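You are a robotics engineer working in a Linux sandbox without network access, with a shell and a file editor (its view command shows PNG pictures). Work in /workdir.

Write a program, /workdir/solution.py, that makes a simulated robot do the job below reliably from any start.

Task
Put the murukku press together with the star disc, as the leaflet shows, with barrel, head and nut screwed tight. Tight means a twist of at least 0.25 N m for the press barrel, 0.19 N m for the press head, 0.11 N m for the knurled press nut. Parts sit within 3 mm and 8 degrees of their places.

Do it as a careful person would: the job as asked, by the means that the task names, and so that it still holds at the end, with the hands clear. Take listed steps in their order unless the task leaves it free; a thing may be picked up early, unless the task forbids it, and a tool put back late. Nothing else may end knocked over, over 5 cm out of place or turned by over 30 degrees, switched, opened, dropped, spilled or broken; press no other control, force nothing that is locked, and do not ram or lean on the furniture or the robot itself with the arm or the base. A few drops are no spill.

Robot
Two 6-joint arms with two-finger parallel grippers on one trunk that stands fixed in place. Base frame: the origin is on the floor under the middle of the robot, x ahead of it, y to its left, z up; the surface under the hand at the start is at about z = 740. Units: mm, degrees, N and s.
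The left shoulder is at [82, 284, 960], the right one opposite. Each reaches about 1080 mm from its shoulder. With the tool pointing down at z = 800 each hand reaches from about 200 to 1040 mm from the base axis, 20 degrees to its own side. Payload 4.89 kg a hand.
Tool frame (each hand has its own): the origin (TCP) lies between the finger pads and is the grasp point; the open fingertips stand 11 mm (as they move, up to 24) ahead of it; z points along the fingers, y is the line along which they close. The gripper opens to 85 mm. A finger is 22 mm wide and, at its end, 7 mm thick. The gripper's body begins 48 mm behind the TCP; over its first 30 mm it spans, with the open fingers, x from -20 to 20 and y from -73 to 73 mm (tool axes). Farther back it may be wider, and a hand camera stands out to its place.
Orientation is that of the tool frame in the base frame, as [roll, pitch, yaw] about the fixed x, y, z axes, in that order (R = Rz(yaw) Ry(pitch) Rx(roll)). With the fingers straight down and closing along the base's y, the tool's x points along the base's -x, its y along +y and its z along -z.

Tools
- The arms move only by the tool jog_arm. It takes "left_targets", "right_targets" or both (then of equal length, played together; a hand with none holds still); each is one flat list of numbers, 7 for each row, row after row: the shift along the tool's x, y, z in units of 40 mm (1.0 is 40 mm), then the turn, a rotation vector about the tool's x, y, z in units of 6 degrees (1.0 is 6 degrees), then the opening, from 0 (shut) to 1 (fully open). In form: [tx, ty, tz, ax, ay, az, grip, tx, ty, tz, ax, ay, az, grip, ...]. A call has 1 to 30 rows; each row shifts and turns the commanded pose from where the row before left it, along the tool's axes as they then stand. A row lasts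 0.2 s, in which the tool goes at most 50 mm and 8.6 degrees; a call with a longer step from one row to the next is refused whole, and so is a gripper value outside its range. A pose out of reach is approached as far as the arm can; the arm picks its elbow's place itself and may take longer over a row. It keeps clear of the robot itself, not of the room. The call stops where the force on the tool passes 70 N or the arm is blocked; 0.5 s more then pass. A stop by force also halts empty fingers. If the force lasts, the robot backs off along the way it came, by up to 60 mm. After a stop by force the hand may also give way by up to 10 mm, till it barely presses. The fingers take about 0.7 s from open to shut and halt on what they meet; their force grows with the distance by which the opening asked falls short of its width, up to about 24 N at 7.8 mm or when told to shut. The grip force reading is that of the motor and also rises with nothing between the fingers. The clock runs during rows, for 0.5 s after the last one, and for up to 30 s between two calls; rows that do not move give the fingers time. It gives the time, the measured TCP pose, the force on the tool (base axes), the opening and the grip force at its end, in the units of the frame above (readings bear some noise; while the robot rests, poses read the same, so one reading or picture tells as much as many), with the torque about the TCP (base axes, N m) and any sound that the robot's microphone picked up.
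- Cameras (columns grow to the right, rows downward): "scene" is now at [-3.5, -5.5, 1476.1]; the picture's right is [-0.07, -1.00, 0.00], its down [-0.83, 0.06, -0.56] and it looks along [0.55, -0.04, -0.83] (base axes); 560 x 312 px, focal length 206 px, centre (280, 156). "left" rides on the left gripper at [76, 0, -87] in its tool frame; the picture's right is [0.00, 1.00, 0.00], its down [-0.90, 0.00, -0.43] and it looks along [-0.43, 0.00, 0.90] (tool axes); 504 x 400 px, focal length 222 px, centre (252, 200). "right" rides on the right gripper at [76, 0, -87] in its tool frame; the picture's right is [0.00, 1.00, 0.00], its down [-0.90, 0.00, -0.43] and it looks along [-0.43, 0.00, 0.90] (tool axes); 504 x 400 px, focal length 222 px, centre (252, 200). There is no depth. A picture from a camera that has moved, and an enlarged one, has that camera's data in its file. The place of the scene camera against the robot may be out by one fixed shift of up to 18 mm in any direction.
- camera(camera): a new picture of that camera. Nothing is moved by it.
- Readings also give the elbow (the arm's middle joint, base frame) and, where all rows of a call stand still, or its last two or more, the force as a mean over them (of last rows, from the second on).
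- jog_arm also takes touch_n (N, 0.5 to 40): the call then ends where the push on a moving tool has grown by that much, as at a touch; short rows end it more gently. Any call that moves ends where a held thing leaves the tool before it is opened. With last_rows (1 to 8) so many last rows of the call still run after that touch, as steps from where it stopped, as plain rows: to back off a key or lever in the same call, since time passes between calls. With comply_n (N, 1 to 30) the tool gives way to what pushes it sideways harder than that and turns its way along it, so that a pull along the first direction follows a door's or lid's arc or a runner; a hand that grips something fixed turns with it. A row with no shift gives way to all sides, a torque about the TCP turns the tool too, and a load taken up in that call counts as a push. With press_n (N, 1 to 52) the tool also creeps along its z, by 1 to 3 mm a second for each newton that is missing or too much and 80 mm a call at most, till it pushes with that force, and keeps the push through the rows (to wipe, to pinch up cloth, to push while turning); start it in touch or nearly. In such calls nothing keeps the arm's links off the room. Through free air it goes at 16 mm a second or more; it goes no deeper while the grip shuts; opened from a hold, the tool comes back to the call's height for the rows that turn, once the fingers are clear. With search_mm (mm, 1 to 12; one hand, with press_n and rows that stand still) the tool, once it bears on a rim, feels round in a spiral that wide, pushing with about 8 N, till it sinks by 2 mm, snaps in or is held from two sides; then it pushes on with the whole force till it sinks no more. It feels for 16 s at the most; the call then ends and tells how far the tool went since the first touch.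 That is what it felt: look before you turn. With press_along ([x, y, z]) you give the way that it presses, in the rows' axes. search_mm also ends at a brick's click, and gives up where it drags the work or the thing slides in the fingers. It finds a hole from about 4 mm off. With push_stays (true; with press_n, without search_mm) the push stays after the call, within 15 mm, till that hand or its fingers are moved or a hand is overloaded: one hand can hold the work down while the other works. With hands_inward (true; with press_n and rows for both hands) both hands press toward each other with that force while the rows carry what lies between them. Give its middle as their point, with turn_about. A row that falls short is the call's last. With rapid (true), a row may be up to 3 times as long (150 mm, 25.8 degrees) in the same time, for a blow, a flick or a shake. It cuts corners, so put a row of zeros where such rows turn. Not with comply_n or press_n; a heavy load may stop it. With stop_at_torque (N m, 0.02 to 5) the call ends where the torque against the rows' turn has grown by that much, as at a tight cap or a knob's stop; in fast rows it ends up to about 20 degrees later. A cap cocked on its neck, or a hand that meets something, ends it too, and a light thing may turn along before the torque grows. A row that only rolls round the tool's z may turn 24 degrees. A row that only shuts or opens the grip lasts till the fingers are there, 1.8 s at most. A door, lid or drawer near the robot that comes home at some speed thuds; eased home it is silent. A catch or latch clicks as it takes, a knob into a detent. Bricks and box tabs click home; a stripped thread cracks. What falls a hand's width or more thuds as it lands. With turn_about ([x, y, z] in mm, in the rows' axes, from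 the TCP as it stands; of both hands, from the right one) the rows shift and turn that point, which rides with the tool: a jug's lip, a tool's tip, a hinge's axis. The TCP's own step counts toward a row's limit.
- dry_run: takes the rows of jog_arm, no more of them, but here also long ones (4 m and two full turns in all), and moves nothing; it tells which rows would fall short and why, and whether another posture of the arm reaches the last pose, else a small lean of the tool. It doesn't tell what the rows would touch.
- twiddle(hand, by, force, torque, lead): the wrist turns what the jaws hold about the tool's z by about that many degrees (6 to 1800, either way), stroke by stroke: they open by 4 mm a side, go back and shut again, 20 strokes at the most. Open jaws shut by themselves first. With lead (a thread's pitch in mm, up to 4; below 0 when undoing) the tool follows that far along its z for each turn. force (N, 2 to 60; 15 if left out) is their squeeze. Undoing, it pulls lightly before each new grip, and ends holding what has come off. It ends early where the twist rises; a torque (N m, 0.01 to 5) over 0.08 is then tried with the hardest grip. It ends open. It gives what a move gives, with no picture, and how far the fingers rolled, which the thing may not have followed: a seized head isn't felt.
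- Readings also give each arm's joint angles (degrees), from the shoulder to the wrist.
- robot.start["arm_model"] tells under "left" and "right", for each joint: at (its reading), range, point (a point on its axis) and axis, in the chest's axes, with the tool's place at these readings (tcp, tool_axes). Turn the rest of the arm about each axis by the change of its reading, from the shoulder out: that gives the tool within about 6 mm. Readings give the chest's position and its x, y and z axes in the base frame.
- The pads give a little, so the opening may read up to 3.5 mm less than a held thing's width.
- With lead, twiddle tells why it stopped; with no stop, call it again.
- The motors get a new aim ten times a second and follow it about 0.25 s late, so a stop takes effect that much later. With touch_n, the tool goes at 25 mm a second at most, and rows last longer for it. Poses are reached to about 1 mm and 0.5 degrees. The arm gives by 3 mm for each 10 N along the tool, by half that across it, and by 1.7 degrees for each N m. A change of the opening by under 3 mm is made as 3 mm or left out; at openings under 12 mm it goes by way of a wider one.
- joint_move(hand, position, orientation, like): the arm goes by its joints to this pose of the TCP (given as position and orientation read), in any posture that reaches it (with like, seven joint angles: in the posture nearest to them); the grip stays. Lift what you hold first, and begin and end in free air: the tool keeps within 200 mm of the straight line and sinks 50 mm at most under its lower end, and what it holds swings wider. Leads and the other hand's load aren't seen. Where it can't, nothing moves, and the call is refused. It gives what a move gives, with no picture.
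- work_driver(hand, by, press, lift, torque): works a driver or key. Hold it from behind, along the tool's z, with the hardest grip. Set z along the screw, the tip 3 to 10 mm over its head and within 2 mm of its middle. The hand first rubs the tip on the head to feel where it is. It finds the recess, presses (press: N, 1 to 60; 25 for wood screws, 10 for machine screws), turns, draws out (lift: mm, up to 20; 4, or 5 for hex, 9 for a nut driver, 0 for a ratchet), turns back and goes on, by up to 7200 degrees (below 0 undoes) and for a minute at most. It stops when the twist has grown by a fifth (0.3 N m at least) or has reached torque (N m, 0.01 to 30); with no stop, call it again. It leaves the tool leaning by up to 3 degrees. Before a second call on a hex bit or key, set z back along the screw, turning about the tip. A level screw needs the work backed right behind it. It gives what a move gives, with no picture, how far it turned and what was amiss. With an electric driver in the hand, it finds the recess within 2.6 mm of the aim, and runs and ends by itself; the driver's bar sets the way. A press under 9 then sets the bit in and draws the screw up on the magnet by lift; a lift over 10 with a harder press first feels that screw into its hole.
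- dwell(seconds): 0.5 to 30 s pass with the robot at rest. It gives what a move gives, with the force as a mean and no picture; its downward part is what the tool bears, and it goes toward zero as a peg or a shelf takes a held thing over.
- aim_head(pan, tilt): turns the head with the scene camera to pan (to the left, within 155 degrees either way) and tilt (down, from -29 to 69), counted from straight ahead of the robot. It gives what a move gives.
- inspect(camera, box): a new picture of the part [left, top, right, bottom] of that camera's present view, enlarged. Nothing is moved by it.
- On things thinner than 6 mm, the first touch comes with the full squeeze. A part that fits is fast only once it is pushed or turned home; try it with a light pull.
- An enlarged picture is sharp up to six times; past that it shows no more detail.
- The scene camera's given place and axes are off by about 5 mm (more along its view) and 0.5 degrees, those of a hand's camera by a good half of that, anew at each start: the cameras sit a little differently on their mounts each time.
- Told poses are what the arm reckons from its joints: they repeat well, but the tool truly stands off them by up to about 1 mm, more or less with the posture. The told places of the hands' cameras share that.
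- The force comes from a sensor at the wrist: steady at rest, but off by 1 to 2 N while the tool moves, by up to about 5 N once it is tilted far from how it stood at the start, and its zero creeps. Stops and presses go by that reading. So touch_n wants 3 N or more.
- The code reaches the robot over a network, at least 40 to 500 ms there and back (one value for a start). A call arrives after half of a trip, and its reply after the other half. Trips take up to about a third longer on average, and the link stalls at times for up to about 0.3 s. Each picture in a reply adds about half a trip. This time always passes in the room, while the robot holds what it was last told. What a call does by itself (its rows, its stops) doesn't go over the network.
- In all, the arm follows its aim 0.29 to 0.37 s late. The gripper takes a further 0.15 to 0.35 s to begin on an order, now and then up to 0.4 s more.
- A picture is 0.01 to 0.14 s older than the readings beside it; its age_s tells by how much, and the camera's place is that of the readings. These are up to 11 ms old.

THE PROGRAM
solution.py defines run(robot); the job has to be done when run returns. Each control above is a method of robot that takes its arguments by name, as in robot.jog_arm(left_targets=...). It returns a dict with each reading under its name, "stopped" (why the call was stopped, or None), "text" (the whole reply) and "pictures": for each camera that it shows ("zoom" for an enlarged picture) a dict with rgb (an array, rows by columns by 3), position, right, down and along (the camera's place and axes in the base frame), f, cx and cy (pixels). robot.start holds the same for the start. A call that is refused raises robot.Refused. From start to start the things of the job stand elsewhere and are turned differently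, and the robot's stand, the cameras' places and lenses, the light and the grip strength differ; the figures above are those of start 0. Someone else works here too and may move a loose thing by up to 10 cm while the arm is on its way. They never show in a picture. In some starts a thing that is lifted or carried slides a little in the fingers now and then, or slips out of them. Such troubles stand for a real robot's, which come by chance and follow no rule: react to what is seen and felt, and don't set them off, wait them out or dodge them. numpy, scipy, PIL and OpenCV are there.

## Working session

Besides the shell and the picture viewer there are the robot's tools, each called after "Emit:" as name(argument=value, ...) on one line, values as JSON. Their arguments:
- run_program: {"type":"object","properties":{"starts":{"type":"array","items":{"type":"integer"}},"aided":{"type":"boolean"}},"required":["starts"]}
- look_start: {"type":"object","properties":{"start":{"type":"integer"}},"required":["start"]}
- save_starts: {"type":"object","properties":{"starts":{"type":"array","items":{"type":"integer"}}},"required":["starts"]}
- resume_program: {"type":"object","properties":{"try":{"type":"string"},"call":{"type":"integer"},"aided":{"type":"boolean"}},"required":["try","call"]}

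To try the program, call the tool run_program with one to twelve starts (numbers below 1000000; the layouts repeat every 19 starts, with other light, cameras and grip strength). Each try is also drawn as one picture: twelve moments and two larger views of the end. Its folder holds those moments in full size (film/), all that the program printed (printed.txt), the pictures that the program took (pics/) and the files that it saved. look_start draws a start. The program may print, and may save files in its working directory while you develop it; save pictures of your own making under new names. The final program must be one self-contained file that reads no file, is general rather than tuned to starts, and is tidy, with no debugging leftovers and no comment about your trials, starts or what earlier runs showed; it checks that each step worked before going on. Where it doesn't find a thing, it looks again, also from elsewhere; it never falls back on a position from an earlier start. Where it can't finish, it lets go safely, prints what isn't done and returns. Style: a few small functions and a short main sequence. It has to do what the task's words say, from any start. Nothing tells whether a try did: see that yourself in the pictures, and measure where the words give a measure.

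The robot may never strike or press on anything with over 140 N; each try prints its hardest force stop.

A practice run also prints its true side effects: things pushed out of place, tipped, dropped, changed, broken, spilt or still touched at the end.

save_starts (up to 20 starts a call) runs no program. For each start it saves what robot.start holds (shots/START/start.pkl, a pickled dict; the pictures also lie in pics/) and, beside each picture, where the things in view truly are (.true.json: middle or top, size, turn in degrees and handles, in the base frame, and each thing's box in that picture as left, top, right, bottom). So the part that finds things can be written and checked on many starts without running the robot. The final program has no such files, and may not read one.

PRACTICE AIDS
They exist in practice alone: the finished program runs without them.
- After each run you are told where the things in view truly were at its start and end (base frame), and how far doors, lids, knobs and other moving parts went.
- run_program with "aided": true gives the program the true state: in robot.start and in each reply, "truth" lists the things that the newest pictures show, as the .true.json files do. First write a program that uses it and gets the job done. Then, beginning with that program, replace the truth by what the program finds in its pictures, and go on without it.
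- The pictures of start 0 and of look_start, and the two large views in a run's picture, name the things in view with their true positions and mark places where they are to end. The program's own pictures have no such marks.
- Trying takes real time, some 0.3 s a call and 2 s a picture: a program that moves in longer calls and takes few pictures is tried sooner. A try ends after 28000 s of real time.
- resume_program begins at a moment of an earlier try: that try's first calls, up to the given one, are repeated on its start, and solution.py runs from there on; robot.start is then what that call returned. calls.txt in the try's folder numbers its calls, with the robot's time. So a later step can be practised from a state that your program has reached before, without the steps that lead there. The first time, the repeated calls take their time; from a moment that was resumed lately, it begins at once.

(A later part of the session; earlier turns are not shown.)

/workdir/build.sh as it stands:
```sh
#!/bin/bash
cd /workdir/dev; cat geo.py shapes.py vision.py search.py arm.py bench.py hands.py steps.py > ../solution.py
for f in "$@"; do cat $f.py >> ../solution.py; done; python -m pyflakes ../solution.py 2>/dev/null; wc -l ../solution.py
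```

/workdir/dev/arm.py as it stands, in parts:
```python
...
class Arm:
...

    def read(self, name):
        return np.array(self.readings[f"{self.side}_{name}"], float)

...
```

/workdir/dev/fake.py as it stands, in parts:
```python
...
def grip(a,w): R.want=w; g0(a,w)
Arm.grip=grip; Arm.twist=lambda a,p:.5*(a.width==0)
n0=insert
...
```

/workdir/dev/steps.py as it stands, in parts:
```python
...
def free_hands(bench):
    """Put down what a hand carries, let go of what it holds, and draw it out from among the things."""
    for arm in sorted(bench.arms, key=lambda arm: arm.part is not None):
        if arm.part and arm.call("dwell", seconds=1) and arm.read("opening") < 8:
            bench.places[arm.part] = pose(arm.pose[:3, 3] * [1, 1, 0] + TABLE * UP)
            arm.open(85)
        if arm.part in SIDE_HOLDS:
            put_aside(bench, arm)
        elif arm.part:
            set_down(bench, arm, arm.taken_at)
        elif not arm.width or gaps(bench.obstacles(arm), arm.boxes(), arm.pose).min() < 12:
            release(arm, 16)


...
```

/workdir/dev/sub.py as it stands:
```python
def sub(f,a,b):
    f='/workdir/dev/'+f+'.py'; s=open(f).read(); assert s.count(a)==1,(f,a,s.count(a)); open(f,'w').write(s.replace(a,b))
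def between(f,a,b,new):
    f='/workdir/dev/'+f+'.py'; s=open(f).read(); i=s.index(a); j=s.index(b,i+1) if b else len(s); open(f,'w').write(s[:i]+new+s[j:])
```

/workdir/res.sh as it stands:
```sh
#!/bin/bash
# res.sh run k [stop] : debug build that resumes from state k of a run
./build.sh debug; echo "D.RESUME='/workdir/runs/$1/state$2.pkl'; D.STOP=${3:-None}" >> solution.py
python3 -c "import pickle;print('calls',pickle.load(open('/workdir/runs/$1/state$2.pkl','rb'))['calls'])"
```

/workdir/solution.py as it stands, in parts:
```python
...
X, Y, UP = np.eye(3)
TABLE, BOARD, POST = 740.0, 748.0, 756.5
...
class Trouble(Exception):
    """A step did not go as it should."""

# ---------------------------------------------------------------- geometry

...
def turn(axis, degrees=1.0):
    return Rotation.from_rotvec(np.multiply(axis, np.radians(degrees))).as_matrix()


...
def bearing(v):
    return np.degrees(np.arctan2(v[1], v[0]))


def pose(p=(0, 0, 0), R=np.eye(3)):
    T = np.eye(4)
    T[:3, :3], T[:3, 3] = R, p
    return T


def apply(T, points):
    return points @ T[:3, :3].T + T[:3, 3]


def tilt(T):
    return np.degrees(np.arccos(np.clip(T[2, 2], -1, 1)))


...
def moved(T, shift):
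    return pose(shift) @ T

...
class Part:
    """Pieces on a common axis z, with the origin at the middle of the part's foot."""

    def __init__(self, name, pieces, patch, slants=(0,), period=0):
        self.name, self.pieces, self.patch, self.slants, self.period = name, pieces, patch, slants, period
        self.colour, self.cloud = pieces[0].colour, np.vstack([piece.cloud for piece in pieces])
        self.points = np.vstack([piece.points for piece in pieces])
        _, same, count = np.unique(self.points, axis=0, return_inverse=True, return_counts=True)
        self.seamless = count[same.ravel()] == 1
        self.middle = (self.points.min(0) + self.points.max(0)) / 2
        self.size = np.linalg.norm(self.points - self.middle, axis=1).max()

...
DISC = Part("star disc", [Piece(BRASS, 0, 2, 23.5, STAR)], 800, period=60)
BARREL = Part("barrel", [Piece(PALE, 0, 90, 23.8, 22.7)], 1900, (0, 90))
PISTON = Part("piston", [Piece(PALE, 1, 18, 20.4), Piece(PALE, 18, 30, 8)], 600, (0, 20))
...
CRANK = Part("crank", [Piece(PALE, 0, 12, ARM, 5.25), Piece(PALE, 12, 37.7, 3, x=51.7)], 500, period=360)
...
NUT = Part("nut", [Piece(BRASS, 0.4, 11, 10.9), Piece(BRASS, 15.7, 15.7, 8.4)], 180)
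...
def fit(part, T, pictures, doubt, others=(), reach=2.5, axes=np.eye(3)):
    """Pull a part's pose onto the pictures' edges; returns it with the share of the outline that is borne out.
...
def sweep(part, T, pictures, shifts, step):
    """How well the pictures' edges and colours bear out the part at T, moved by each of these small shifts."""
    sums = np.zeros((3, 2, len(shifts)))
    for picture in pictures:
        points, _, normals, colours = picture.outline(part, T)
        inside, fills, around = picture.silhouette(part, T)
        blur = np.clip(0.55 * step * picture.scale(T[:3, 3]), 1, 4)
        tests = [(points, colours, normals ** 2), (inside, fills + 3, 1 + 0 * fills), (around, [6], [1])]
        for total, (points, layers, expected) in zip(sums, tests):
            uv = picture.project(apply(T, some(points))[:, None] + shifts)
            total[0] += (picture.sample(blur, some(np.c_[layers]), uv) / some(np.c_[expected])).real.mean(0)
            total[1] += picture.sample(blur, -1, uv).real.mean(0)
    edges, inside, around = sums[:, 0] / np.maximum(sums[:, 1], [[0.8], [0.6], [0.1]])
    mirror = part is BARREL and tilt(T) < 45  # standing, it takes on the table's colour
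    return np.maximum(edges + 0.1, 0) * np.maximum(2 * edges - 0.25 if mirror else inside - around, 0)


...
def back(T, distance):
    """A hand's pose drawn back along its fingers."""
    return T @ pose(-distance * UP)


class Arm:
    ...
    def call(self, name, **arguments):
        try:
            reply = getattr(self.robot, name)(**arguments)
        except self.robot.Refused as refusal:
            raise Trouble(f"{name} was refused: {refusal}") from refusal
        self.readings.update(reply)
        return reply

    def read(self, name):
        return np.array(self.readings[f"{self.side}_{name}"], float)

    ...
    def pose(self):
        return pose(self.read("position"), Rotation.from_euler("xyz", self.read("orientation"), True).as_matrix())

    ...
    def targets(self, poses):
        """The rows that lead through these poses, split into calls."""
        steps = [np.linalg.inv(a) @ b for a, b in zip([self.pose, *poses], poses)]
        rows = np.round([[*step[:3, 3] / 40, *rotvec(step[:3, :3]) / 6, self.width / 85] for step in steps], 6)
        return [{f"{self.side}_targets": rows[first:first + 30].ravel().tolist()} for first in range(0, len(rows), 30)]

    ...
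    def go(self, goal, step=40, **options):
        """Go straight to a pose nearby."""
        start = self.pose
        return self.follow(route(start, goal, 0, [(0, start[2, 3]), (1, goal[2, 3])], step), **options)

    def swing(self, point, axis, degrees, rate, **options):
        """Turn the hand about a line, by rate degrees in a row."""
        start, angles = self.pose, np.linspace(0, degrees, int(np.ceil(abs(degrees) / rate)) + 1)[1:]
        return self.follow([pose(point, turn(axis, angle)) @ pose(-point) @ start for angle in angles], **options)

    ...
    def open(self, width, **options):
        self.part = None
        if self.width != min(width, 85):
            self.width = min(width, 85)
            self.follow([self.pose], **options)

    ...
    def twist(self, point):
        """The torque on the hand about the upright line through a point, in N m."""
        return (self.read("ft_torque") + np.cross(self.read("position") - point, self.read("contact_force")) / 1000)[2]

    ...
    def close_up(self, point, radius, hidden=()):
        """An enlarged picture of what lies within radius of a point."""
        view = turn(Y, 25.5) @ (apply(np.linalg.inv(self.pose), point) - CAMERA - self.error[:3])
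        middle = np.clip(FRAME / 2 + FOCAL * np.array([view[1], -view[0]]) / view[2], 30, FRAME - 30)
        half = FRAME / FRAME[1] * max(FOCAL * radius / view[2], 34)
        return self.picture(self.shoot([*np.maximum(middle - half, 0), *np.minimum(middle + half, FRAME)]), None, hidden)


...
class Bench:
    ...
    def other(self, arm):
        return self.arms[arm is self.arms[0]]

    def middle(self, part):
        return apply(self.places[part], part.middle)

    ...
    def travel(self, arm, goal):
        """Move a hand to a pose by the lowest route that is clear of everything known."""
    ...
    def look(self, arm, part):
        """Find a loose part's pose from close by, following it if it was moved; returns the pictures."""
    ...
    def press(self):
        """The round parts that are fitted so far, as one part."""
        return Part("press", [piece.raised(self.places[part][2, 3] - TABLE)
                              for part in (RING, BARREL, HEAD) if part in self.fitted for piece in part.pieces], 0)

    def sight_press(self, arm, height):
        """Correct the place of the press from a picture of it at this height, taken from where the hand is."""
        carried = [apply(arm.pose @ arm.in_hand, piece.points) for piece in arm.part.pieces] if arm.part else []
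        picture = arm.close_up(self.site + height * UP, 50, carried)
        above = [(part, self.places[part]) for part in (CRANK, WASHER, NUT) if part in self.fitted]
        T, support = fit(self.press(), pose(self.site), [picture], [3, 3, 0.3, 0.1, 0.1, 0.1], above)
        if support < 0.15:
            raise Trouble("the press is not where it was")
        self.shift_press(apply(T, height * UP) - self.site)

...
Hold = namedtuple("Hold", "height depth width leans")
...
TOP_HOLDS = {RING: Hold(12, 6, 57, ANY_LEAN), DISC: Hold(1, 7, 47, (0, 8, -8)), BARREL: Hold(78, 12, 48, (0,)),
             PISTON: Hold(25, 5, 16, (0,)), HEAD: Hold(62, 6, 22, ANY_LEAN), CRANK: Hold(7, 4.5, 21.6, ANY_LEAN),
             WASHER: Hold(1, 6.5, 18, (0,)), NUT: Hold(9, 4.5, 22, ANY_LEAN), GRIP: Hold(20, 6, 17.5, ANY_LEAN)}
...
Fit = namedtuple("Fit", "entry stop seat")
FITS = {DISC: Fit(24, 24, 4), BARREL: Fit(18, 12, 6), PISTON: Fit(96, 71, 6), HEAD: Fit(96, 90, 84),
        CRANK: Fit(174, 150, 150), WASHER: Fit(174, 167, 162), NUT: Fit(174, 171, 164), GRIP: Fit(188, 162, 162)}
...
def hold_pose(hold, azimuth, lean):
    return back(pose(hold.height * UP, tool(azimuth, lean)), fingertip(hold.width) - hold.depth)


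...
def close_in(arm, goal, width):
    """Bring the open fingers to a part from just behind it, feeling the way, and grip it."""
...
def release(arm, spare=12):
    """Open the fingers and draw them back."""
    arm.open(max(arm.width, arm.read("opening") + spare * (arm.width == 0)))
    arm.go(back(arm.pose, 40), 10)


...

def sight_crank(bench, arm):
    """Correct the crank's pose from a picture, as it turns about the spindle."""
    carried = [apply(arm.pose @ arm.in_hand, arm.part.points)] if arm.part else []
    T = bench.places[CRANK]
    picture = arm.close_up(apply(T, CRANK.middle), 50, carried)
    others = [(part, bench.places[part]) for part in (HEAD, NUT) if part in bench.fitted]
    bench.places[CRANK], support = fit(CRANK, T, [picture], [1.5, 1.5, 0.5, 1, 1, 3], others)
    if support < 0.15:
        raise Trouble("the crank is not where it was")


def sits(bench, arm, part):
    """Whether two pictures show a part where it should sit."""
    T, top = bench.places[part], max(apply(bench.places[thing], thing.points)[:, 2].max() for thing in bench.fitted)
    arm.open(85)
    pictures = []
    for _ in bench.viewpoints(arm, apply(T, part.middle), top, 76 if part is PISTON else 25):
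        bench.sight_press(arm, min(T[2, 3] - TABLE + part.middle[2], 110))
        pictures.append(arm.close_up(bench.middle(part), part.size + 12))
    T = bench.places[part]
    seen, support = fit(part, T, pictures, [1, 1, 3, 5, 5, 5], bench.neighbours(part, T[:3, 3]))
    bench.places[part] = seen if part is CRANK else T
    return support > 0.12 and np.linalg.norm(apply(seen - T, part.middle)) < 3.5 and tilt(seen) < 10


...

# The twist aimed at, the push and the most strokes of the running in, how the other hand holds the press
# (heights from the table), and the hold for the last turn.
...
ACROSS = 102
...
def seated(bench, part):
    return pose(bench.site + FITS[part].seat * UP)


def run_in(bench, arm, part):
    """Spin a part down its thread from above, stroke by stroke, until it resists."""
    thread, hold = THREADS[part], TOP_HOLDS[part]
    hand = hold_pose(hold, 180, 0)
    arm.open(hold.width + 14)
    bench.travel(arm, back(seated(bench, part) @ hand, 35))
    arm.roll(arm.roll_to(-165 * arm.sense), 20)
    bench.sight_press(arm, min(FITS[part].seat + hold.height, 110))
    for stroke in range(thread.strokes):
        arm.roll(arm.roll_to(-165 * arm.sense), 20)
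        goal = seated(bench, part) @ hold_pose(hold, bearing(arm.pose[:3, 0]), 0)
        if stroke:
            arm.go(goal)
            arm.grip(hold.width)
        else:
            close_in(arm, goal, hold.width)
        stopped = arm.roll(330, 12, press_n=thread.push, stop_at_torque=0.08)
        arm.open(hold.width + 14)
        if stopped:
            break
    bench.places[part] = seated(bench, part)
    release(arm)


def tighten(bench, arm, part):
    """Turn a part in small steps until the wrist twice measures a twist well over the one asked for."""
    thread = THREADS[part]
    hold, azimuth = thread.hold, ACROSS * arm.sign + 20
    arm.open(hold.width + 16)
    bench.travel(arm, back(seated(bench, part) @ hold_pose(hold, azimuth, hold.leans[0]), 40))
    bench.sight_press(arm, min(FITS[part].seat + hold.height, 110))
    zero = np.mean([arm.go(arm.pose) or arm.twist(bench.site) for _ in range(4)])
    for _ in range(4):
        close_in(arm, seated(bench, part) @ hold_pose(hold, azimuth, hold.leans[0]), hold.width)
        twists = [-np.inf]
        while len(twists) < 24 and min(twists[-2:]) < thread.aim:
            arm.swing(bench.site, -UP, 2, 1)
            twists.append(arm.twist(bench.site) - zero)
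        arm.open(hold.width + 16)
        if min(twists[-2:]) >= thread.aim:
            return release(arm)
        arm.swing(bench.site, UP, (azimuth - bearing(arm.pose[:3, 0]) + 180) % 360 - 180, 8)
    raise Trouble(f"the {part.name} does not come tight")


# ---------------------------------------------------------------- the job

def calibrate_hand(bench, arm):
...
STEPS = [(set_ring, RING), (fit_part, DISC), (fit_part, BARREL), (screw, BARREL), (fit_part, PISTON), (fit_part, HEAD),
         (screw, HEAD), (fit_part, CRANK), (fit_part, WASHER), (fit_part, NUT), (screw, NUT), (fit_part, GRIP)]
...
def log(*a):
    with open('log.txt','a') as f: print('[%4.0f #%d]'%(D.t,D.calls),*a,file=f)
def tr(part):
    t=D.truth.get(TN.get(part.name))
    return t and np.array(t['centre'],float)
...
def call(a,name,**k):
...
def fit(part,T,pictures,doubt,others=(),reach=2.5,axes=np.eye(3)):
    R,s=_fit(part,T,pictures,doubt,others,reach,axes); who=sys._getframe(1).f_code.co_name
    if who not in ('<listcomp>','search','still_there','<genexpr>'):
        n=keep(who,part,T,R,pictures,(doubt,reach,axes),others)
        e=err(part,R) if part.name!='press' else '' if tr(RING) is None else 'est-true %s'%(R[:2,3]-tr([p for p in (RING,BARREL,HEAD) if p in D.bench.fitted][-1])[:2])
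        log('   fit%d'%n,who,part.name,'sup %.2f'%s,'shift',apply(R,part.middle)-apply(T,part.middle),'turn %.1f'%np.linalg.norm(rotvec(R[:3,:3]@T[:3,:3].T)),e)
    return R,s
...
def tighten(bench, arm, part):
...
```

```bash
cd /workdir && python3 - <<'EOF'
exec(open('dev/sub.py').read())
sub('hands','PISTON: Hold(25, 5, 16, (0,)),','PISTON: Hold(27, 5, 16, (0, 12, -12, 20, -20)),')
sub('hands','PISTON: Fit(96, 71, 6)','PISTON: Fit(96, 72, 6)')
between('hands','def sight_crank','def sits','''def sight_crank(bench, arm):
    """Correct the pose of the clamped crank from a picture, as it turns about the spindle."""
    carried = [apply(arm.pose @ arm.in_hand, arm.part.points)] if arm.part else []
    T = pose(bench.site + FITS[CRANK].seat * UP, turn(UP, bearing(bench.places[CRANK][:3, 0])))
    picture = arm.close_up(apply(T, CRANK.middle), 50, carried)
    others = [(part, bench.places[part]) for part in (HEAD, NUT)]
    bench.places[CRANK], support = fit(CRANK, T, [picture], [1.5, 1.5, 0.3, 0.2, 0.2, 3], others)
    if support < 0.15:
        raise Trouble("the crank is not where it was")


''')
between('steps','# The twist aimed at','ACROSS','''# The twist asked for and the one aimed at; the push, the twist that ends the running in and its most strokes;
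# how the other hand holds the press (heights from the table); and the hold for the last turn.
Thread = namedtuple("Thread", "tight aim push snug strokes steady hold")
THREADS = {BARREL: Thread(0.25, 0.35, 8, 0.14, 5, Hold(16.3, 9.5, 57, (62,)), Hold(88, 9, 48, (0,))),
           HEAD: Thread(0.19, 0.33, 6, 0.12, 5, Hold(47, 12, 48, (70,)), Hold(5, 11, 57, (-50,))),
           NUT: Thread(0.11, 0.145, 4, 0.08, 10, Hold(91, 11, 57, (72,)), TOP_HOLDS[NUT])}
''')
sub('steps','stop_at_torque=0.08','stop_at_torque=thread.snug')
between('steps','def tighten','# ------','''def tighten(bench, arm, part):
    """Turn a part in small steps until a wrist measures a twist well over the one asked for.

    A leaning hand's reading drifts as it swings; there the hand that holds the press measures."""
    thread = THREADS[part]
    hold, lean = thread.hold, thread.hold.leans[0]
    hand = hold_pose(hold, ACROSS * arm.sign + 20, lean)
    meter, sign = (bench.other(arm), -1) if lean else (arm, 1)
    arm.open(hold.width + 16)
    bench.travel(arm, back(seated(bench, part) @ hand, 40))
    bench.sight_press(arm, min(FITS[part].seat + hold.height, 110))
    zero = np.mean([meter.twist(bench.site) for _ in range(5) if arm.call("dwell", seconds=0.5)])
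    close_in(arm, seated(bench, part) @ hand, hold.width)
    twists = [0, 0]
    while len(twists) < 22 and np.mean(twists[-3:]) < thread.aim:
        arm.swing(bench.site, -UP, 2.4, 1.2)
        twists.append(sign * (meter.twist(bench.site) - zero))
    release(arm, 16)
    if np.mean(twists[-3:]) < 1.15 * thread.tight:
        raise Trouble(f"the {part.name} does not come tight")


''')
sub('search','mirror = part is BARREL and tilt(T) < 45  # standing, it takes on the table\'s colour','mirror = part.shiny and tilt(T) < 45  # a standing barrel takes on the table\'s colour')
sub('shapes','slants=(0,), period=0):','slants=(0,), period=0, shiny=False):')
sub('shapes','        self.colour, self.cloud = pieces[0].colour, np.vstack([piece.cloud for piece in pieces])','        self.colour, self.shiny, self.cloud = pieces[0].colour, shiny, np.vstack([piece.cloud for piece in pieces])')
sub('shapes','1900, (0, 90))','1900, (0, 90), shiny=True)')
between('bench','        return Part("press"','    def sight_press','''        pieces = [piece.raised(self.places[part][2, 3] - TABLE)
                  for part in (RING, BARREL, HEAD) if part in self.fitted for piece in part.pieces]
        return Part("press", pieces, 0, shiny=BARREL in self.fitted)

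''')
EOF
cat > dev/x2.py <<'EOF'
def fit_part(bench, part):
    arm = bench.arms[0]
    def raw(poses, **o):
        for t in arm.targets(poses): r = arm.call('jog_arm', **t, **o)
    for w, up in (46.5,1.0), (46,1.0), (45.3,1.0), (46,1.6), (-3,0), (-6,0), (-3,1.0):
        pictures = bench.look(arm, part)
        T = pose(bench.middle(part) - UP)
        hand = T @ hold_pose(TOP_HOLDS[part], 180, 0)
        arm.open(51)
        bench.travel(arm, moved(hand, 24*UP))
        arm.go(moved(hand, 12*UP), 3, touch_n=4)
        s = arm.go(moved(hand, -3*UP), 1, touch_n=3)
        z = arm.pose
        log('touch', arm.read('position'), arm.read('contact_force'), arm.read('opening'))
        if up: arm.go(moved(z, 4*UP)); arm.go(moved(z, up*UP),1)
        log('hover', arm.read('position'), arm.read('contact_force'), arm.read('opening'))
        if w>0:
            arm.width = w
            raw([arm.pose]*3)
        else:
            r = arm.call('twiddle', hand='left', by=-20, force=-w, lead=-1)
            log([l for l in r['text'].split('\n') if not l.startswith(('right_','left_','chest','head pan','time','truth'))])
            arm.width = float(arm.read('opening'))-0.5
        log('closed', w, arm.read('position'), arm.read('contact_force'), arm.read('opening'), arm.read('grip_force'))
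        raw([moved(arm.pose, k*3*UP) for k in range(1,8)])
        arm.close_up(arm.pose[:3,3]-20*UP, 50)
        log(w, up, 'lifted', tr(DISC), arm.read('opening'), arm.read('position'), arm.read('grip_force'))
        raw([moved(arm.pose, -k*2*UP) for k in range(1,10)], touch_n=3)
        arm.width = 60
        raw([arm.pose])
        raw([moved(arm.pose, k*10*UP) for k in range(1,5)])
STEPS[1]=(fit_part,DISC)
EOF
./res.sh 034_start22 1 1; cat dev/x2.py >> solution.py
```

```text
1315 ../solution.py
calls 83
```

Emit:
resume_program(try="034_start22", call=117, aided=true)

```text
start 22: the program ran to its end; ended at 778 s after 539 calls; force stops 0; side effects: none; picture: runs/041_start22/film.png
truly, at the start (base frame, mm): press ring middle [479.0, -92.0, 749.0], turned 150.0 degrees; star disc middle [345.0, 185.0, 758.0], turned 90.0 degrees; press piston middle [428.0, 32.0, 760.0], turned 134.0 degrees; press crank middle [373.0, -491.0, 759.0], turned 27.0 degrees; press washer middle [435.0, 135.0, 757.0], turned 90.0 degrees; crank grip middle [436.0, -480.0, 754.0], turned 106.0 degrees; press barrel middle [522.0, 244.0, 772.0], turned 136.0 degrees; press head middle [243.0, 66.0, 761.0], turned 99.0 degrees; towel middle [698.0, -264.0, 763.0], its own corners [[757.0, -281.0, 741.0], [728.0, -358.0, 741.0], [728.0, -348.0, 750.0], [732.0, -147.0, 741.0]], 23% lying open; murukku press leaflet middle [731.0, 146.0, 873.0], turned -98.0 degrees; press disc board middle [430.0, 185.0, 748.0], turned -90.0 degrees; sieve disc middle [345.0, 95.0, 758.0], turned 90.0 degrees; ribbon disc middle [345.0, 275.0, 758.0], turned 90.0 degrees; press crank board middle [409.0, -368.0, 744.0], turned -95.0 degrees
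truly, at the end (base frame, mm): press ring middle [475.0, -64.0, 749.0], turned 135.0 degrees; star disc middle [396.0, 81.0, 749.0], turned 81.0 degrees; press piston middle [428.0, 30.0, 759.0], turned 134.0 degrees; press crank middle [373.0, -491.0, 759.0], turned 27.0 degrees; press washer middle [435.0, 135.0, 757.0], turned 90.0 degrees; crank grip middle [436.0, -480.0, 754.0], turned 106.0 degrees; press barrel middle [522.0, 244.0, 772.0], turned 136.0 degrees; press head middle [243.0, 69.0, 761.0], turned 98.0 degrees; knurled press nut middle [468.0, -353.0, 757.0], turned -82.0 degrees; press crank board middle [409.0, -368.0, 744.0], turned -95.0 degrees; press disc board middle [430.0, 185.0, 748.0], turned -90.0 degrees; ribbon disc middle [345.0, 275.0, 758.0], turned 90.0 degrees; sieve disc middle [345.0, 95.0, 758.0], turned 90.0 degrees; towel middle [698.0, -264.0, 763.0], its own corners [[757.0, -281.0, 741.0], [728.0, -358.0, 741.0], [728.0, -348.0, 750.0], [732.0, -147.0, 741.0]], 23% lying open; murukku press leaflet middle [731.0, 146.0, 873.0], turned -98.0 degrees
fit_part (star disc): jog_arm was refused: -0.005882 is not a number from 0 to 1
fit_part (star disc): jog_arm was refused: -0.005882 is not a number from 0 to 1
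fit_part (star disc): jog_arm was refused: -0.005882 is not a number from 0 to 1
fit_part (star disc): jog_arm was refused: -0.005882 is not a number from 0 to 1
fit_part (star disc): jog_arm was refused: -0.005882 is not a number from 0 to 1
withdraw (ring): the left arm was stopped: stopped in row 1 (left hand): the held thing left the tool; the commanded pose is now the measured one
Not done: fit_part (star disc), fit_part (barrel), screw (barrel), fit_part (piston), fit_part (head), screw (head), fit_part (crank), fit_part (washer), fit_part (nut), screw (nut), fit_part (grip)
```

```bash
cd /workdir && grep -v "update\|search\|jog l" runs/041_start22/log.txt | cut -c1-260 | head -50
```

```text
[   0 #83] STEP 1 fit_part star disc cpu 1
[ 171 #103] touch [394.8  91.6 768.7] [-0.5 -0.3 -0.1] 50.9
[ 173 #105] hover [394.8  91.7 769.6] [-0.4  0.   0. ] 50.9
[ 175 #106] closed 46.5 [394.8  91.7 769.6] [-0.3  0.2 -0.2] 46.7 0.0
[ 177 #108] 46.5 1.0 lifted [396.  91. 749.] 46.7 [394.9  91.5 790.4] 0.0
[ 196 #124] touch [394.7  91.5 768.8] [-0.7  0.5  0.2] 50.9
[ 198 #126] hover [394.9  91.4 769.9] [-0.5 -0.2 -0.2] 50.9
[ 200 #127] closed 46 [395.1  91.3 770.7] [-0.6 -0.3  2. ] 46.0 0.4
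[ 202 #129] 46 1.0 lifted [396.  91. 749.] 46.0 [394.6  91.5 790.7] 0.0
[ 221 #145] touch [394.6  92.  768.8] [-0.4 -0.6 -0.1] 50.9
[ 223 #147] hover [395.6  91.9 770. ] [-0.6  0.3  0.2] 50.9
[ 225 #148] closed 45.3 [395.6  91.7 770.6] [-1.  -0.2  2.8] 46.0 1.3
[ 227 #150] 45.3 1.0 lifted [396.  92. 749.] 46.0 [395.2  92.1 790.6] 0.1
[ 246 #166] touch [395.6  92.  768.7] [0.  0.  0.3] 50.9
[ 248 #168] hover [395.5  92.6 770.2] [-0.5 -0.1 -0.3] 50.9
[ 250 #169] closed 46 [396.1  92.2 770.9] [-0.3  0.2  1.8] 46.0 0.4
[ 252 #171] 46 1.6 lifted [396.  92. 749.] 46.0 [396.1  92.3 790.9] 0.0
[ 270 #187] touch [395.5  91.8 768.8] [-0.2  0.1 -0.2] 50.9
[ 270 #187] hover [395.5  91.8 768.8] [-0.2  0.1 -0.2] 50.9
[ 272 #188] ['fingers rolled: 0.0', 'strokes: 0', 'stopped: the grip shut on nothing']
[ 272 #188] closed -3 [394.9  92.1 773.9] [ 0.1  0.1 -0.2] 0.0 20.5
[ 272 #189] !!! fit_part (star disc): jog_arm was refused: -0.005882 is not a number from 0 to 1
[ 293 #210] touch [394.9  92.3 769. ] [-0.1 -0.1  0. ] 51.3
[ 296 #212] hover [394.8  92.3 769.9] [-0.4  0.2 -0.2] 51.3
[ 297 #213] closed 46.5 [394.6  92.3 770.4] [-0.5 -0.7  1.2] 46.4 0.2
[ 299 #215] 46.5 1.0 lifted [396.  92. 749.] 46.4 [394.7  92.4 791.2] 0.0
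[ 318 #231] touch [395.   91.7 768.6] [-0.4  0.1  0.7] 51.3
[ 320 #233] hover [394.6  91.9 769.7] [-0.3 -0.1  0.2] 51.3
[ 322 #234] closed 46 [395.   91.7 770.4] [-0.1 -0.2  1.3] 46.4 0.2
[ 324 #236] 46 1.0 lifted [396.  91. 749.] 46.4 [395.2  91.6 790.4] 0.0
[ 342 #252] touch [395.   92.  768.7] [-0.3 -0.5  0.7] 51.3
[ 345 #254] hover [395.   92.4 769.6] [-0.2  0.1  0.2] 51.3
[ 347 #255] closed 45.3 [395.1  91.7 770.9] [-1.9 -0.2  5.1] 46.0 0.5
[ 349 #257] 45.3 1.0 lifted [395.  94. 749.] 45.2 [394.9  91.8 790.7] 0.1
[ 367 #273] touch [394.7  94.1 768.8] [-0.7 -0.2  0.8] 51.3
[ 370 #275] hover [394.5  94.3 769.8] [-0.5 -0.2  0.4] 51.3
[ 371 #276] closed 46 [394.5  94.3 770. ] [-0.2 -0.6  1.4] 46.4 1.0
[ 374 #278] 46 1.6 lifted [395.  94. 749.] 46.4 [394.3  94.1 790.9] 0.1
[ 391 #294] touch [394.5  93.6 768.6] [-0.7 -0.2  1.6] 51.3
[ 391 #294] hover [394.5  93.6 768.6] [-0.7 -0.2  1.6] 51.3
[ 393 #295]    MOVED star disc [395.0, 94.0, 749.0] -> [395.0, 89.0, 749.0] tilt 0
[ 393 #295] ['fingers rolled: 0.0', 'strokes: 0', 'stopped: the grip shut on nothing']
[ 393 #295] closed -3 [395.   94.  774.2] [-0.4 -0.1  0.4] 0.0 21.6
[ 393 #296] !!! fit_part (star disc): jog_arm was refused: -0.005882 is not a number from 0 to 1
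[ 414 #317] touch [394.3  89.7 768.6] [-0.2 -0.6  0.5] 51.3
[ 417 #319] hover [394.1  89.8 769.9] [-0.7 -0.3  0.5] 51.3
[ 418 #320] closed 46.5 [394.1  89.7 770.2] [-0.7 -0.9  1.4] 46.4 0.6
[ 420 #322] 46.5 1.0 lifted [395.  89. 749.] 46.4 [394.7  89.5 790.5] 0.0
[ 439 #338] touch [394.3  89.9 768.8] [-0.6 -0.2  0.8] 51.3
[ 441 #340] hover [394.3  90.1 769.8] [-0.6  0.2 -0.4] 51.3
```

```bash
cd /workdir
./build.sh; timeout 500 python3 dev/fake.py "[1,2,4,8]" 2>&1 | cut -c1-200; ./build.sh debug; sort -k3 -n /tmp/mem.txt | tail -2; free -m | head -2
```

```text
1215 ../solution.py
numpy/_core/fromnumeric.py:3860: RuntimeWarning: Mean of empty slice.
  return _methods._mean(a, axis=axis, dtype=dtype,
numpy/_core/_methods.py:144: RuntimeWarning: invalid value encountered in scalar divide
  ret = ret.dtype.type(ret / rcount)
1 Done. 1 t=938 calls=526 pics=192 cpu=20 l unreachable [ 425. -104.  806.]; l unreachable [ 425. -104.  803.]
2 Done. 1 t=939 calls=519 pics=192 cpu=19 
4 Done. 1 t=934 calls=518 pics=192 cpu=19 l unreachable [500. -55. 803.]
8 Done. 1 t=941 calls=522 pics=192 cpu=20 l unreachable [488. -61. 803.]
1315 ../solution.py
969
980
               total        used        free      shared  buff/cache   available
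Mem:            3984         322        3606          13         282        3662
```

```bash
cd /workdir && python3 - <<'EOF'
exec(open('dev/sub.py').read())
sub('steps','zero = np.mean([meter.twist(bench.site) for _ in range(5) if arm.call("dwell", seconds=0.5)])','zero = np.mean([meter.rest().twist(bench.site) for _ in range(5)])')
sub('steps','if arm.part and arm.call("dwell", seconds=1) and arm.read("opening") < 8:','if arm.part and arm.rest().read("opening") < 8:')
sub('arm','    def read(self, name):','''    def rest(self):
        """Wait a moment for fresh readings."""
        self.call("dwell", seconds=0.7)
        return self

    def read(self, name):''')
EOF
sed -i 's/Arm.twist=lambda a,p:.5\*(a.width==0)/Arm.twist=lambda a,p:.5*(B.worker.width==0)*(1 if a is B.worker else -1)/' dev/fake.py
./build.sh; timeout 500 python3 dev/fake.py "[1]" 2>&1 | cut -c1-200; ./build.sh debug
```

```text
1220 ../solution.py
1 Done. 1 t=943 calls=529 pics=192 cpu=20 l unreachable [ 425. -104.  806.]; l unreachable [ 425. -104.  803.]
1320 ../solution.py
```

Emit:
run_program(starts=[20,21,23,25,27,28,29], aided=true)

```text
start 20: the program ran to its end; ended at 1145 s after 823 calls; force stops 0; side effects: none; picture: runs/042_start20/film.png
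truly, at the start (base frame, mm): press ring middle [389.0, 6.0, 749.0], turned -58.0 degrees; star disc middle [299.0, 239.0, 758.0], turned 88.0 degrees; press piston middle [507.0, 131.0, 763.0], turned 26.0 degrees; press crank middle [367.0, -385.0, 767.0], turned -43.0 degrees; crank grip middle [541.0, -384.0, 762.0], turned -49.0 degrees; press barrel middle [500.0, 207.0, 772.0], turned -111.0 degrees; press head middle [375.0, 292.0, 765.0], turned 113.0 degrees; knurled press nut middle [455.0, -377.0, 757.0], turned 95.0 degrees; towel middle [698.0, -214.0, 763.0], its own corners [[757.0, -232.0, 741.0], [728.0, -309.0, 741.0], [728.0, -298.0, 750.0], [732.0, -98.0, 741.0]], 23% lying open; murukku press leaflet middle [751.0, 145.0, 873.0], turned -86.0 degrees; press crank board middle [412.0, -368.0, 744.0], turned -109.0 degrees; press disc board middle [384.0, 236.0, 748.0], turned -92.0 degrees; ribbon disc middle [302.0, 329.0, 758.0], turned 88.0 degrees
truly, at the end (base frame, mm): press ring middle [430.0, -13.0, 749.0], turned -57.0 degrees; press piston middle [429.0, -13.0, 761.0], turned -160.0 degrees; press crank middle [436.0, -36.0, 909.0], turned -76.0 degrees; crank grip middle [443.0, -63.0, 916.0], turned -48.0 degrees; press barrel middle [430.0, -13.0, 791.0], turned 0.0 degrees; press head middle [430.0, -13.0, 869.0], turned -123.0 degrees; knurled press nut middle [430.0, -13.0, 913.0], turned -16.0 degrees; press crank board middle [412.0, -368.0, 744.0], turned -109.0 degrees; press disc board middle [384.0, 236.0, 748.0], turned -92.0 degrees; ribbon disc middle [302.0, 329.0, 758.0], turned 88.0 degrees; sieve disc middle [296.0, 149.0, 758.0], turned 88.0 degrees; towel middle [698.0, -214.0, 763.0], its own corners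 [[757.0, -232.0, 741.0], [728.0, -309.0, 741.0], [728.0, -298.0, 750.0], [732.0, -98.0, 741.0]], 23% lying open; murukku press leaflet middle [751.0, 145.0, 873.0], turned -86.0 degrees
Done.

start 21: the program ran to its end; ended at 1040 s after 771 calls; force stops 0; side effects: none; picture: runs/042_start21/film.png
truly, at the start (base frame, mm): press ring middle [678.0, 42.0, 749.0], turned -92.0 degrees; star disc middle [590.0, 293.0, 758.0], turned 89.0 degrees; press piston middle [832.0, 175.0, 761.0], turned 91.0 degrees; press crank middle [712.0, -311.0, 767.0], turned 124.0 degrees; press washer middle [679.0, 241.0, 757.0], turned 89.0 degrees; crank grip middle [529.0, -321.0, 762.0], turned -76.0 degrees; press barrel middle [769.0, 300.0, 772.0], turned -34.0 degrees; press head middle [687.0, 341.0, 765.0], turned -41.0 degrees; knurled press nut middle [625.0, -342.0, 757.0], turned 163.0 degrees; ribbon disc middle [593.0, 383.0, 758.0], turned 89.0 degrees; sieve disc middle [588.0, 203.0, 758.0], turned 89.0 degrees; press disc board middle [675.0, 291.0, 748.0], turned -91.0 degrees; press crank board middle [673.0, -319.0, 744.0], turned -106.0 degrees; towel middle [948.0, -164.0, 763.0], its own corners [[1007.0, -182.0, 741.0], [978.0, -259.0, 741.0], [978.0, -248.0, 750.0], [982.0, -48.0, 741.0]], 23% lying open
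truly, at the end (base frame, mm): press ring middle [719.0, 51.0, 749.0], turned -3.0 degrees; star disc middle [719.0, 52.0, 745.0], turned 179.0 degrees; press piston middle [720.0, 51.0, 761.0], turned 14.0 degrees; press crank middle [724.0, 28.0, 909.0], turned -78.0 degrees; press washer middle [719.0, 52.0, 903.0], turned -152.0 degrees; crank grip middle [731.0, 1.0, 916.0], turned -75.0 degrees; press barrel middle [719.0, 51.0, 791.0], turned -104.0 degrees; press head middle [719.0, 51.0, 869.0], turned 79.0 degrees; ribbon disc middle [593.0, 383.0, 758.0], turned 89.0 degrees; sieve disc middle [588.0, 203.0, 758.0], turned 89.0 degrees; press crank board middle [673.0, -319.0, 744.0], turned -106.0 degrees; press disc board middle [675.0, 291.0, 748.0], turned -91.0 degrees
Done.

start 23: the program ran to its end; ended at 1828 s after 1331 calls; force stops 0; side effects: none; picture: runs/042_start23/film.png
truly, at the start (base frame, mm): press ring middle [507.0, 4.0, 749.0], turned -122.0 degrees; star disc middle [374.0, 288.0, 758.0], turned 95.0 degrees; press piston middle [443.0, 198.0, 763.0], turned -169.0 degrees; press crank middle [402.0, -248.0, 767.0], turned 60.0 degrees; press washer middle [468.0, 245.0, 757.0], turned 95.0 degrees; crank grip middle [599.0, -299.0, 762.0], turned -172.0 degrees; press barrel middle [547.0, 311.0, 772.0], turned 42.0 degrees; press head middle [463.0, 364.0, 765.0], turned 59.0 degrees; knurled press nut middle [327.0, -305.0, 757.0], turned -71.0 degrees; towel middle [748.0, -164.0, 763.0], its own corners [[807.0, -182.0, 741.0], [778.0, -259.0, 741.0], [778.0, -248.0, 750.0], [782.0, -48.0, 741.0]], 23% lying open; murukku press leaflet middle [758.0, 232.0, 873.0], turned -93.0 degrees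; press disc board middle [459.0, 295.0, 748.0], turned -85.0 degrees; press crank board middle [459.0, -294.0, 744.0], turned -80.0 degrees; ribbon disc middle [367.0, 377.0, 758.0], turned 95.0 degrees; sieve disc middle [382.0, 198.0, 758.0], turned 95.0 degrees
truly, at the end (base frame, mm): press ring middle [506.0, 34.0, 749.0], turned 93.0 degrees; press piston middle [506.0, 33.0, 761.0], turned -119.0 degrees; press crank middle [506.0, 10.0, 909.0], turned -91.0 degrees; press washer middle [507.0, 35.0, 903.0], turned -154.0 degrees; crank grip middle [599.0, -300.0, 762.0], turned -180.0 degrees; press barrel middle [506.0, 34.0, 791.0], turned -70.0 degrees; press head middle [506.0, 34.0, 869.0], turned -168.0 degrees; knurled press nut middle [506.0, 34.0, 914.0], turned 177.0 degrees; press disc board middle [459.0, 295.0, 748.0], turned -85.0 degrees; ribbon disc middle [367.0, 377.0, 758.0], turned 95.0 degrees; press crank board middle [459.0, -294.0, 744.0], turned -80.0 degrees; sieve disc middle [382.0, 198.0, 758.0], turned 95.0 degrees; towel middle [748.0, -164.0, 763.0], its own corners [[807.0, -182.0, 741.0], [778.0, -259.0, 741.0], [778.0, -248.0, 750.0], [782.0, -48.0, 741.0]], 23% lying open; murukku press leaflet middle [758.0, 232.0, 873.0], turned -93.0 degrees
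fit_part (grip): the grip does not go into its place
fit_part (grip): the grip does not go into its place
fit_part (grip): the grip does not go into its place
fit_part (grip): the grip does not go into its place
fit_part (grip): the grip does not go into its place
Not done: fit_part (grip)

start 25: the program ran to its end; ended at 1188 s after 856 calls; force stops 0; side effects: none; picture: runs/042_start25/film.png
truly, at the start (base frame, mm): press ring middle [463.0, -30.0, 749.0], turned -88.0 degrees; star disc middle [358.0, 232.0, 758.0], turned 92.0 degrees; press piston middle [519.0, 162.0, 763.0], turned -67.0 degrees; press crank middle [499.0, -443.0, 759.0], turned 110.0 degrees; press washer middle [450.0, 186.0, 757.0], turned 92.0 degrees; crank grip middle [287.0, -292.0, 762.0], turned 13.0 degrees; press barrel middle [541.0, 261.0, 772.0], turned -95.0 degrees; press head middle [441.0, 251.0, 765.0], turned -110.0 degrees; knurled press nut middle [497.0, -281.0, 757.0], turned 83.0 degrees; towel middle [698.0, -214.0, 763.0], its own corners [[757.0, -232.0, 741.0], [728.0, -309.0, 741.0], [728.0, -298.0, 750.0], [732.0, -98.0, 741.0]], 23% lying open; press crank board middle [435.0, -284.0, 744.0], turned -75.0 degrees; murukku press leaflet middle [745.0, 170.0, 873.0], turned -87.0 degrees; press disc board middle [443.0, 236.0, 748.0], turned -88.0 degrees; ribbon disc middle [355.0, 322.0, 758.0], turned 92.0 degrees; sieve disc middle [362.0, 142.0, 758.0], turned 92.0 degrees
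truly, at the end (base frame, mm): press ring middle [491.0, -19.0, 749.0], turned 172.0 degrees; star disc middle [491.0, -19.0, 745.0], turned -9.0 degrees; press piston middle [491.0, -19.0, 761.0], turned 48.0 degrees; press crank middle [494.0, -42.0, 909.0], turned -84.0 degrees; press washer middle [492.0, -18.0, 903.0], turned -51.0 degrees; crank grip middle [496.0, -71.0, 916.0], turned 24.0 degrees; press barrel middle [491.0, -19.0, 791.0], turned -169.0 degrees; press head middle [491.0, -19.0, 869.0], turned -94.0 degrees; knurled press nut middle [491.0, -19.0, 913.0], turned -26.0 degrees; press crank board middle [435.0, -284.0, 744.0], turned -75.0 degrees; press disc board middle [443.0, 236.0, 748.0], turned -88.0 degrees; ribbon disc middle [355.0, 322.0, 758.0], turned 92.0 degrees; sieve disc middle [362.0, 142.0, 758.0], turned 92.0 degrees; towel middle [698.0, -214.0, 763.0], its own corners [[757.0, -232.0, 741.0], [728.0, -309.0, 741.0], [728.0, -298.0, 750.0], [732.0, -98.0, 741.0]], 23% lying open; murukku press leaflet middle [745.0, 170.0, 873.0], turned -87.0 degrees
fit_part (crank): the crank slipped out of the fingers
Done.

start 27: the program ran to its end; ended at 848 s after 408 calls; force stops 0; side effects: none; picture: runs/042_start27/film.png
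truly, at the start (base frame, mm): press ring middle [514.0, -28.0, 749.0], turned -117.0 degrees; star disc middle [362.0, 282.0, 758.0], turned 93.0 degrees; press piston middle [517.0, 190.0, 763.0], turned 0.0 degrees; press crank middle [371.0, -410.0, 759.0], turned -74.0 degrees; press washer middle [454.0, 236.0, 757.0], turned 93.0 degrees; crank grip middle [420.0, -323.0, 762.0], turned -67.0 degrees; press barrel middle [576.0, 335.0, 772.0], turned 129.0 degrees; press head middle [469.0, 364.0, 765.0], turned 116.0 degrees; knurled press nut middle [490.0, -315.0, 757.0], turned -71.0 degrees; towel middle [748.0, -164.0, 763.0], its own corners [[807.0, -182.0, 741.0], [778.0, -259.0, 741.0], [778.0, -248.0, 750.0], [782.0, -48.0, 741.0]], 23% lying open; press crank board middle [463.0, -321.0, 744.0], turned -108.0 degrees; press disc board middle [446.0, 286.0, 748.0], turned -87.0 degrees; ribbon disc middle [357.0, 372.0, 758.0], turned 93.0 degrees; murukku press leaflet middle [762.0, 199.0, 873.0], turned -93.0 degrees; sieve disc middle [366.0, 192.0, 758.0], turned 93.0 degrees
truly, at the end (base frame, mm): press ring middle [498.0, 39.0, 749.0], turned 61.0 degrees; star disc middle [498.0, 39.0, 745.0], turned -98.0 degrees; press piston middle [517.0, 187.0, 763.0], turned 1.0 degrees; press crank middle [371.0, -410.0, 759.0], turned -74.0 degrees; press washer middle [454.0, 236.0, 757.0], turned 93.0 degrees; crank grip middle [420.0, -323.0, 762.0], turned -67.0 degrees; press barrel middle [498.0, 39.0, 791.0], turned -74.0 degrees; press head middle [469.0, 364.0, 765.0], turned 116.0 degrees; knurled press nut middle [490.0, -315.0, 757.0], turned -71.0 degrees; press crank board middle [463.0, -321.0, 744.0], turned -108.0 degrees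; press disc board middle [446.0, 286.0, 748.0], turned -87.0 degrees; ribbon disc middle [357.0, 372.0, 758.0], turned 93.0 degrees; sieve disc middle [366.0, 192.0, 758.0], turned 93.0 degrees; towel middle [748.0, -164.0, 763.0], its own corners [[807.0, -182.0, 741.0], [778.0, -259.0, 741.0], [778.0, -248.0, 750.0], [782.0, -48.0, 741.0]], 23% lying open; murukku press leaflet middle [762.0, 199.0, 873.0], turned -93.0 degrees
screw (barrel): the left hand met something on its way in
screw (barrel): the left hand met something on its way in
screw (barrel): the left hand met something on its way in
screw (barrel): the left hand met something on its way in
screw (barrel): the left hand met something on its way in
Not done: screw (barrel), fit_part (piston), fit_part (head), screw (head), fit_part (crank), fit_part (washer), fit_part (nut), screw (nut), fit_part (grip)

start 28: the program ran to its end; ended at 1632 s after 996 calls; force stops 0; side effects: none; picture: runs/042_start28/film.png
truly, at the start (base frame, mm): press ring middle [397.0, -209.0, 749.0], turned -29.0 degrees; star disc middle [327.0, 142.0, 758.0], turned 86.0 degrees; press piston middle [555.0, 273.0, 761.0], turned 131.0 degrees; press crank middle [265.0, -374.0, 764.0], turned -125.0 degrees; press washer middle [413.0, 86.0, 757.0], turned 86.0 degrees; crank grip middle [595.0, -509.0, 754.0], turned -82.0 degrees; press barrel middle [495.0, 112.0, 772.0], turned 130.0 degrees; press head middle [411.0, 220.0, 765.0], turned 161.0 degrees; knurled press nut middle [528.0, -526.0, 749.0], turned 37.0 degrees; press disc board middle [412.0, 136.0, 748.0], turned -94.0 degrees; murukku press leaflet middle [771.0, 41.0, 873.0], turned -95.0 degrees; ribbon disc middle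 [333.0, 232.0, 758.0], turned 86.0 degrees; towel middle [698.0, -314.0, 763.0], its own corners [[757.0, -332.0, 741.0], [728.0, -409.0, 741.0], [728.0, -398.0, 750.0], [732.0, -198.0, 741.0]], 23% lying open; sieve disc middle [321.0, 52.0, 758.0], turned 86.0 degrees; press crank board middle [433.0, -392.0, 744.0], turned -85.0 degrees
truly, at the end (base frame, mm): press ring middle [460.0, -108.0, 749.0], turned -95.0 degrees; star disc middle [396.0, -168.0, 741.0], turned -13.0 degrees; press piston middle [460.0, -107.0, 759.0], turned -144.0 degrees; press crank middle [463.0, -131.0, 909.0], turned -83.0 degrees; press washer middle [460.0, -107.0, 903.0], turned -28.0 degrees; crank grip middle [466.0, -159.0, 916.0], turned -72.0 degrees; press barrel middle [460.0, -108.0, 791.0], turned -84.0 degrees; press head middle [460.0, -108.0, 869.0], turned -153.0 degrees; knurled press nut middle [460.0, -108.0, 913.0], turned -76.0 degrees; press crank board middle [433.0, -392.0, 744.0], turned -85.0 degrees; press disc board middle [412.0, 136.0, 748.0], turned -94.0 degrees; ribbon disc middle [333.0, 232.0, 758.0], turned 86.0 degrees; sieve disc middle [320.0, 52.0, 758.0], turned 86.0 degrees; towel middle [698.0, -314.0, 763.0], its own corners [[757.0, -332.0, 741.0], [728.0, -409.0, 741.0], [728.0, -398.0, 750.0], [732.0, -198.0, 741.0]], 23% lying open; murukku press leaflet middle [771.0, 41.0, 873.0], turned -95.0 degrees
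fit_part (grip): the grip does not go into its place
Done.

start 29: the program ran to its end; ended at 1050 s after 732 calls; force stops 0; side effects: none; picture: runs/042_start29/film.png
truly, at the start (base frame, mm): press ring middle [517.0, -47.0, 749.0], turned 132.0 degrees; star disc middle [395.0, 285.0, 758.0], turned 90.0 degrees; press piston middle [604.0, 185.0, 763.0], turned 110.0 degrees; press crank middle [513.0, -333.0, 767.0], turned -84.0 degrees; press washer middle [485.0, 235.0, 757.0], turned 90.0 degrees; crank grip middle [636.0, -339.0, 754.0], turned -153.0 degrees; press barrel middle [600.0, 260.0, 772.0], turned -166.0 degrees; press head middle [504.0, 347.0, 765.0], turned -36.0 degrees; knurled press nut middle [399.0, -275.0, 757.0], turned 97.0 degrees; murukku press leaflet middle [782.0, 201.0, 873.0], turned -90.0 degrees; press disc board middle [480.0, 285.0, 748.0], turned -90.0 degrees; ribbon disc middle [395.0, 375.0, 758.0], turned 90.0 degrees; sieve disc middle [395.0, 195.0, 758.0], turned 90.0 degrees; press crank board middle [457.0, -293.0, 744.0], turned -70.0 degrees; towel middle [748.0, -164.0, 763.0], its own corners [[807.0, -182.0, 741.0], [778.0, -259.0, 741.0], [778.0, -248.0, 750.0], [782.0, -48.0, 741.0]], 23% lying open
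truly, at the end (base frame, mm): press ring middle [529.0, 31.0, 749.0], turned -156.0 degrees; press piston middle [529.0, 31.0, 761.0], turned 14.0 degrees; press crank middle [533.0, 8.0, 909.0], turned -81.0 degrees; press washer middle [529.0, 32.0, 903.0], turned 18.0 degrees; crank grip middle [538.0, -20.0, 916.0], turned -152.0 degrees; press barrel middle [529.0, 31.0, 791.0], turned 159.0 degrees; press head middle [529.0, 31.0, 869.0], turned 90.0 degrees; knurled press nut middle [529.0, 31.0, 914.0], turned -18.0 degrees; press crank board middle [457.0, -293.0, 744.0], turned -70.0 degrees; press disc board middle [480.0, 285.0, 748.0], turned -90.0 degrees; ribbon disc middle [395.0, 375.0, 758.0], turned 90.0 degrees; sieve disc middle [395.0, 195.0, 758.0], turned 90.0 degrees; towel middle [748.0, -164.0, 763.0], its own corners [[807.0, -182.0, 741.0], [778.0, -259.0, 741.0], [778.0, -248.0, 750.0], [782.0, -48.0, 741.0]], 23% lying open; murukku press leaflet middle [782.0, 201.0, 873.0], turned -90.0 degrees
Done.
```

```bash
cd /workdir
sed -n '/STEP 1 /,/STEP 2 /p' runs/042_start28/log.txt | cut -c1-220; grep MOVED runs/042_start28/log.txt | cut -c1-200
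```

```text
[ 144 #83] STEP 1 fit_part star disc cpu 51
[ 144 #83]   pick left star disc
[ 154 #91]    update st:2 he:5 ba:3 sp:319,53 sp:332,230 pi:2 cr:6 nu:3 gr:4 wa:3 le:745,43
[ 154 #91]    search9 look star disc 0.75 [326.5 142.1 759.2] est-true [-0.5  0.1  1.2] tilt 1.6/0
[ 154 #95]    choose [326.5 142.1 773.6] az 176 lean 0
[ 161 #98]    fit10 pick star disc sup 0.65 shift [ 0.   0.1 -0. ] turn 0.8 est-true [-0.5  0.2  1.1] tilt 0.7/0
[ 161 #98]    fit11 pick star disc sup 0.63 shift [-0.   0.1 -0. ] turn 0.2 est-true [-0.5  0.3  1.1] tilt 0.6/0
[ 169 #101]      grip l [326.  142.3 773.5] op 47.4 f 38.3 F [ 0.  -0.2  0.2]
[ 170 #102]   insert left star disc
[ 170 #104]    choose [ 456.8 -105.8  779.4] az -180 lean 1
[ 174 #106]    fit12 sight_part star disc sup 0.53 shift [0.5 0.2 0.1] turn 0.4 est-true [0.2 0.3 0.4] tilt 0.6/1
[ 174 #107]    fit13 sight_press press sup 0.55 shift [0.1 0.2 0. ] turn 0.0 est-true [0.2 0.3]
[ 177 #109]    fit14 sight_part star disc sup 0.51 shift [-0.1 -0.  -0.1] turn 0.5 est-true [-0.9  0.4  1. ] tilt 0.2/0
[ 177 #110]    fit15 sight_press press sup 0.52 shift [0.1 0.1 0. ] turn 0.0 est-true [0.3 0.4]
[ 183 #113]      jog l insert 3 [ 456.8 -105.6  779.8] F [ 0.2 -0.2  0.6] Tz 0.03 op 46.7 q7 42 STOP row 6 (left hand): the force on the tool changed by as much 
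[ 183 #113]    height 24.4
[ 184 #114]    MOVED star disc [458.0, -106.0, 765.0] -> [458.0, -106.0, 745.0] tilt 0
[ 184 #114]      let go l [ 456.8 -105.5  779.8] op 58.2
[ 186 #115]   sits left star disc
[ 190 #120]    fit16 sight_press press sup 0.45 shift [-0.1  0.1 -0. ] turn 0.0 est-true [0.3 0.5]
[ 193 #123]    fit17 sight_press press sup 0.45 shift [-0.2 -0.3 -0. ] turn 0.0 est-true [0.1 0.2]
[ 193 #124]    fit18 sits star disc sup 0.46 shift [ 0.3 -0.   0.8] turn 6.3 est-true [-0.5  0.2  0.8] tilt 2.5/0
[ 193 #124]   truth ri [0.  0.  0.1] t0 st [1. 0. 4.] t0
[ 193 #124] STEP 2 fit_part barrel cpu 54
[ 184 #114]    MOVED star disc [458.0, -106.0, 765.0] -> [458.0, -106.0, 745.0] tilt 0
[ 327 #218]    MOVED press barrel [456.0, -209.0, 764.0] -> [454.0, -213.0, 764.0] tilt 90
[ 575 #342]    MOVED press head [411.0, 219.0, 766.0] -> [408.0, 215.0, 765.0] tilt 109
[ 657 #397]    MOVED press piston [458.0, -107.0, 828.0] -> [458.0, -107.0, 759.0] tilt 0
[ 716 #439]    MOVED press head [544.0, -156.0, 793.0] -> [555.0, -141.0, 785.0] tilt 0
[1054 #630]    MOVED press washer [460.0, -107.0, 909.0] -> [461.0, -108.0, 904.0] tilt 6
```

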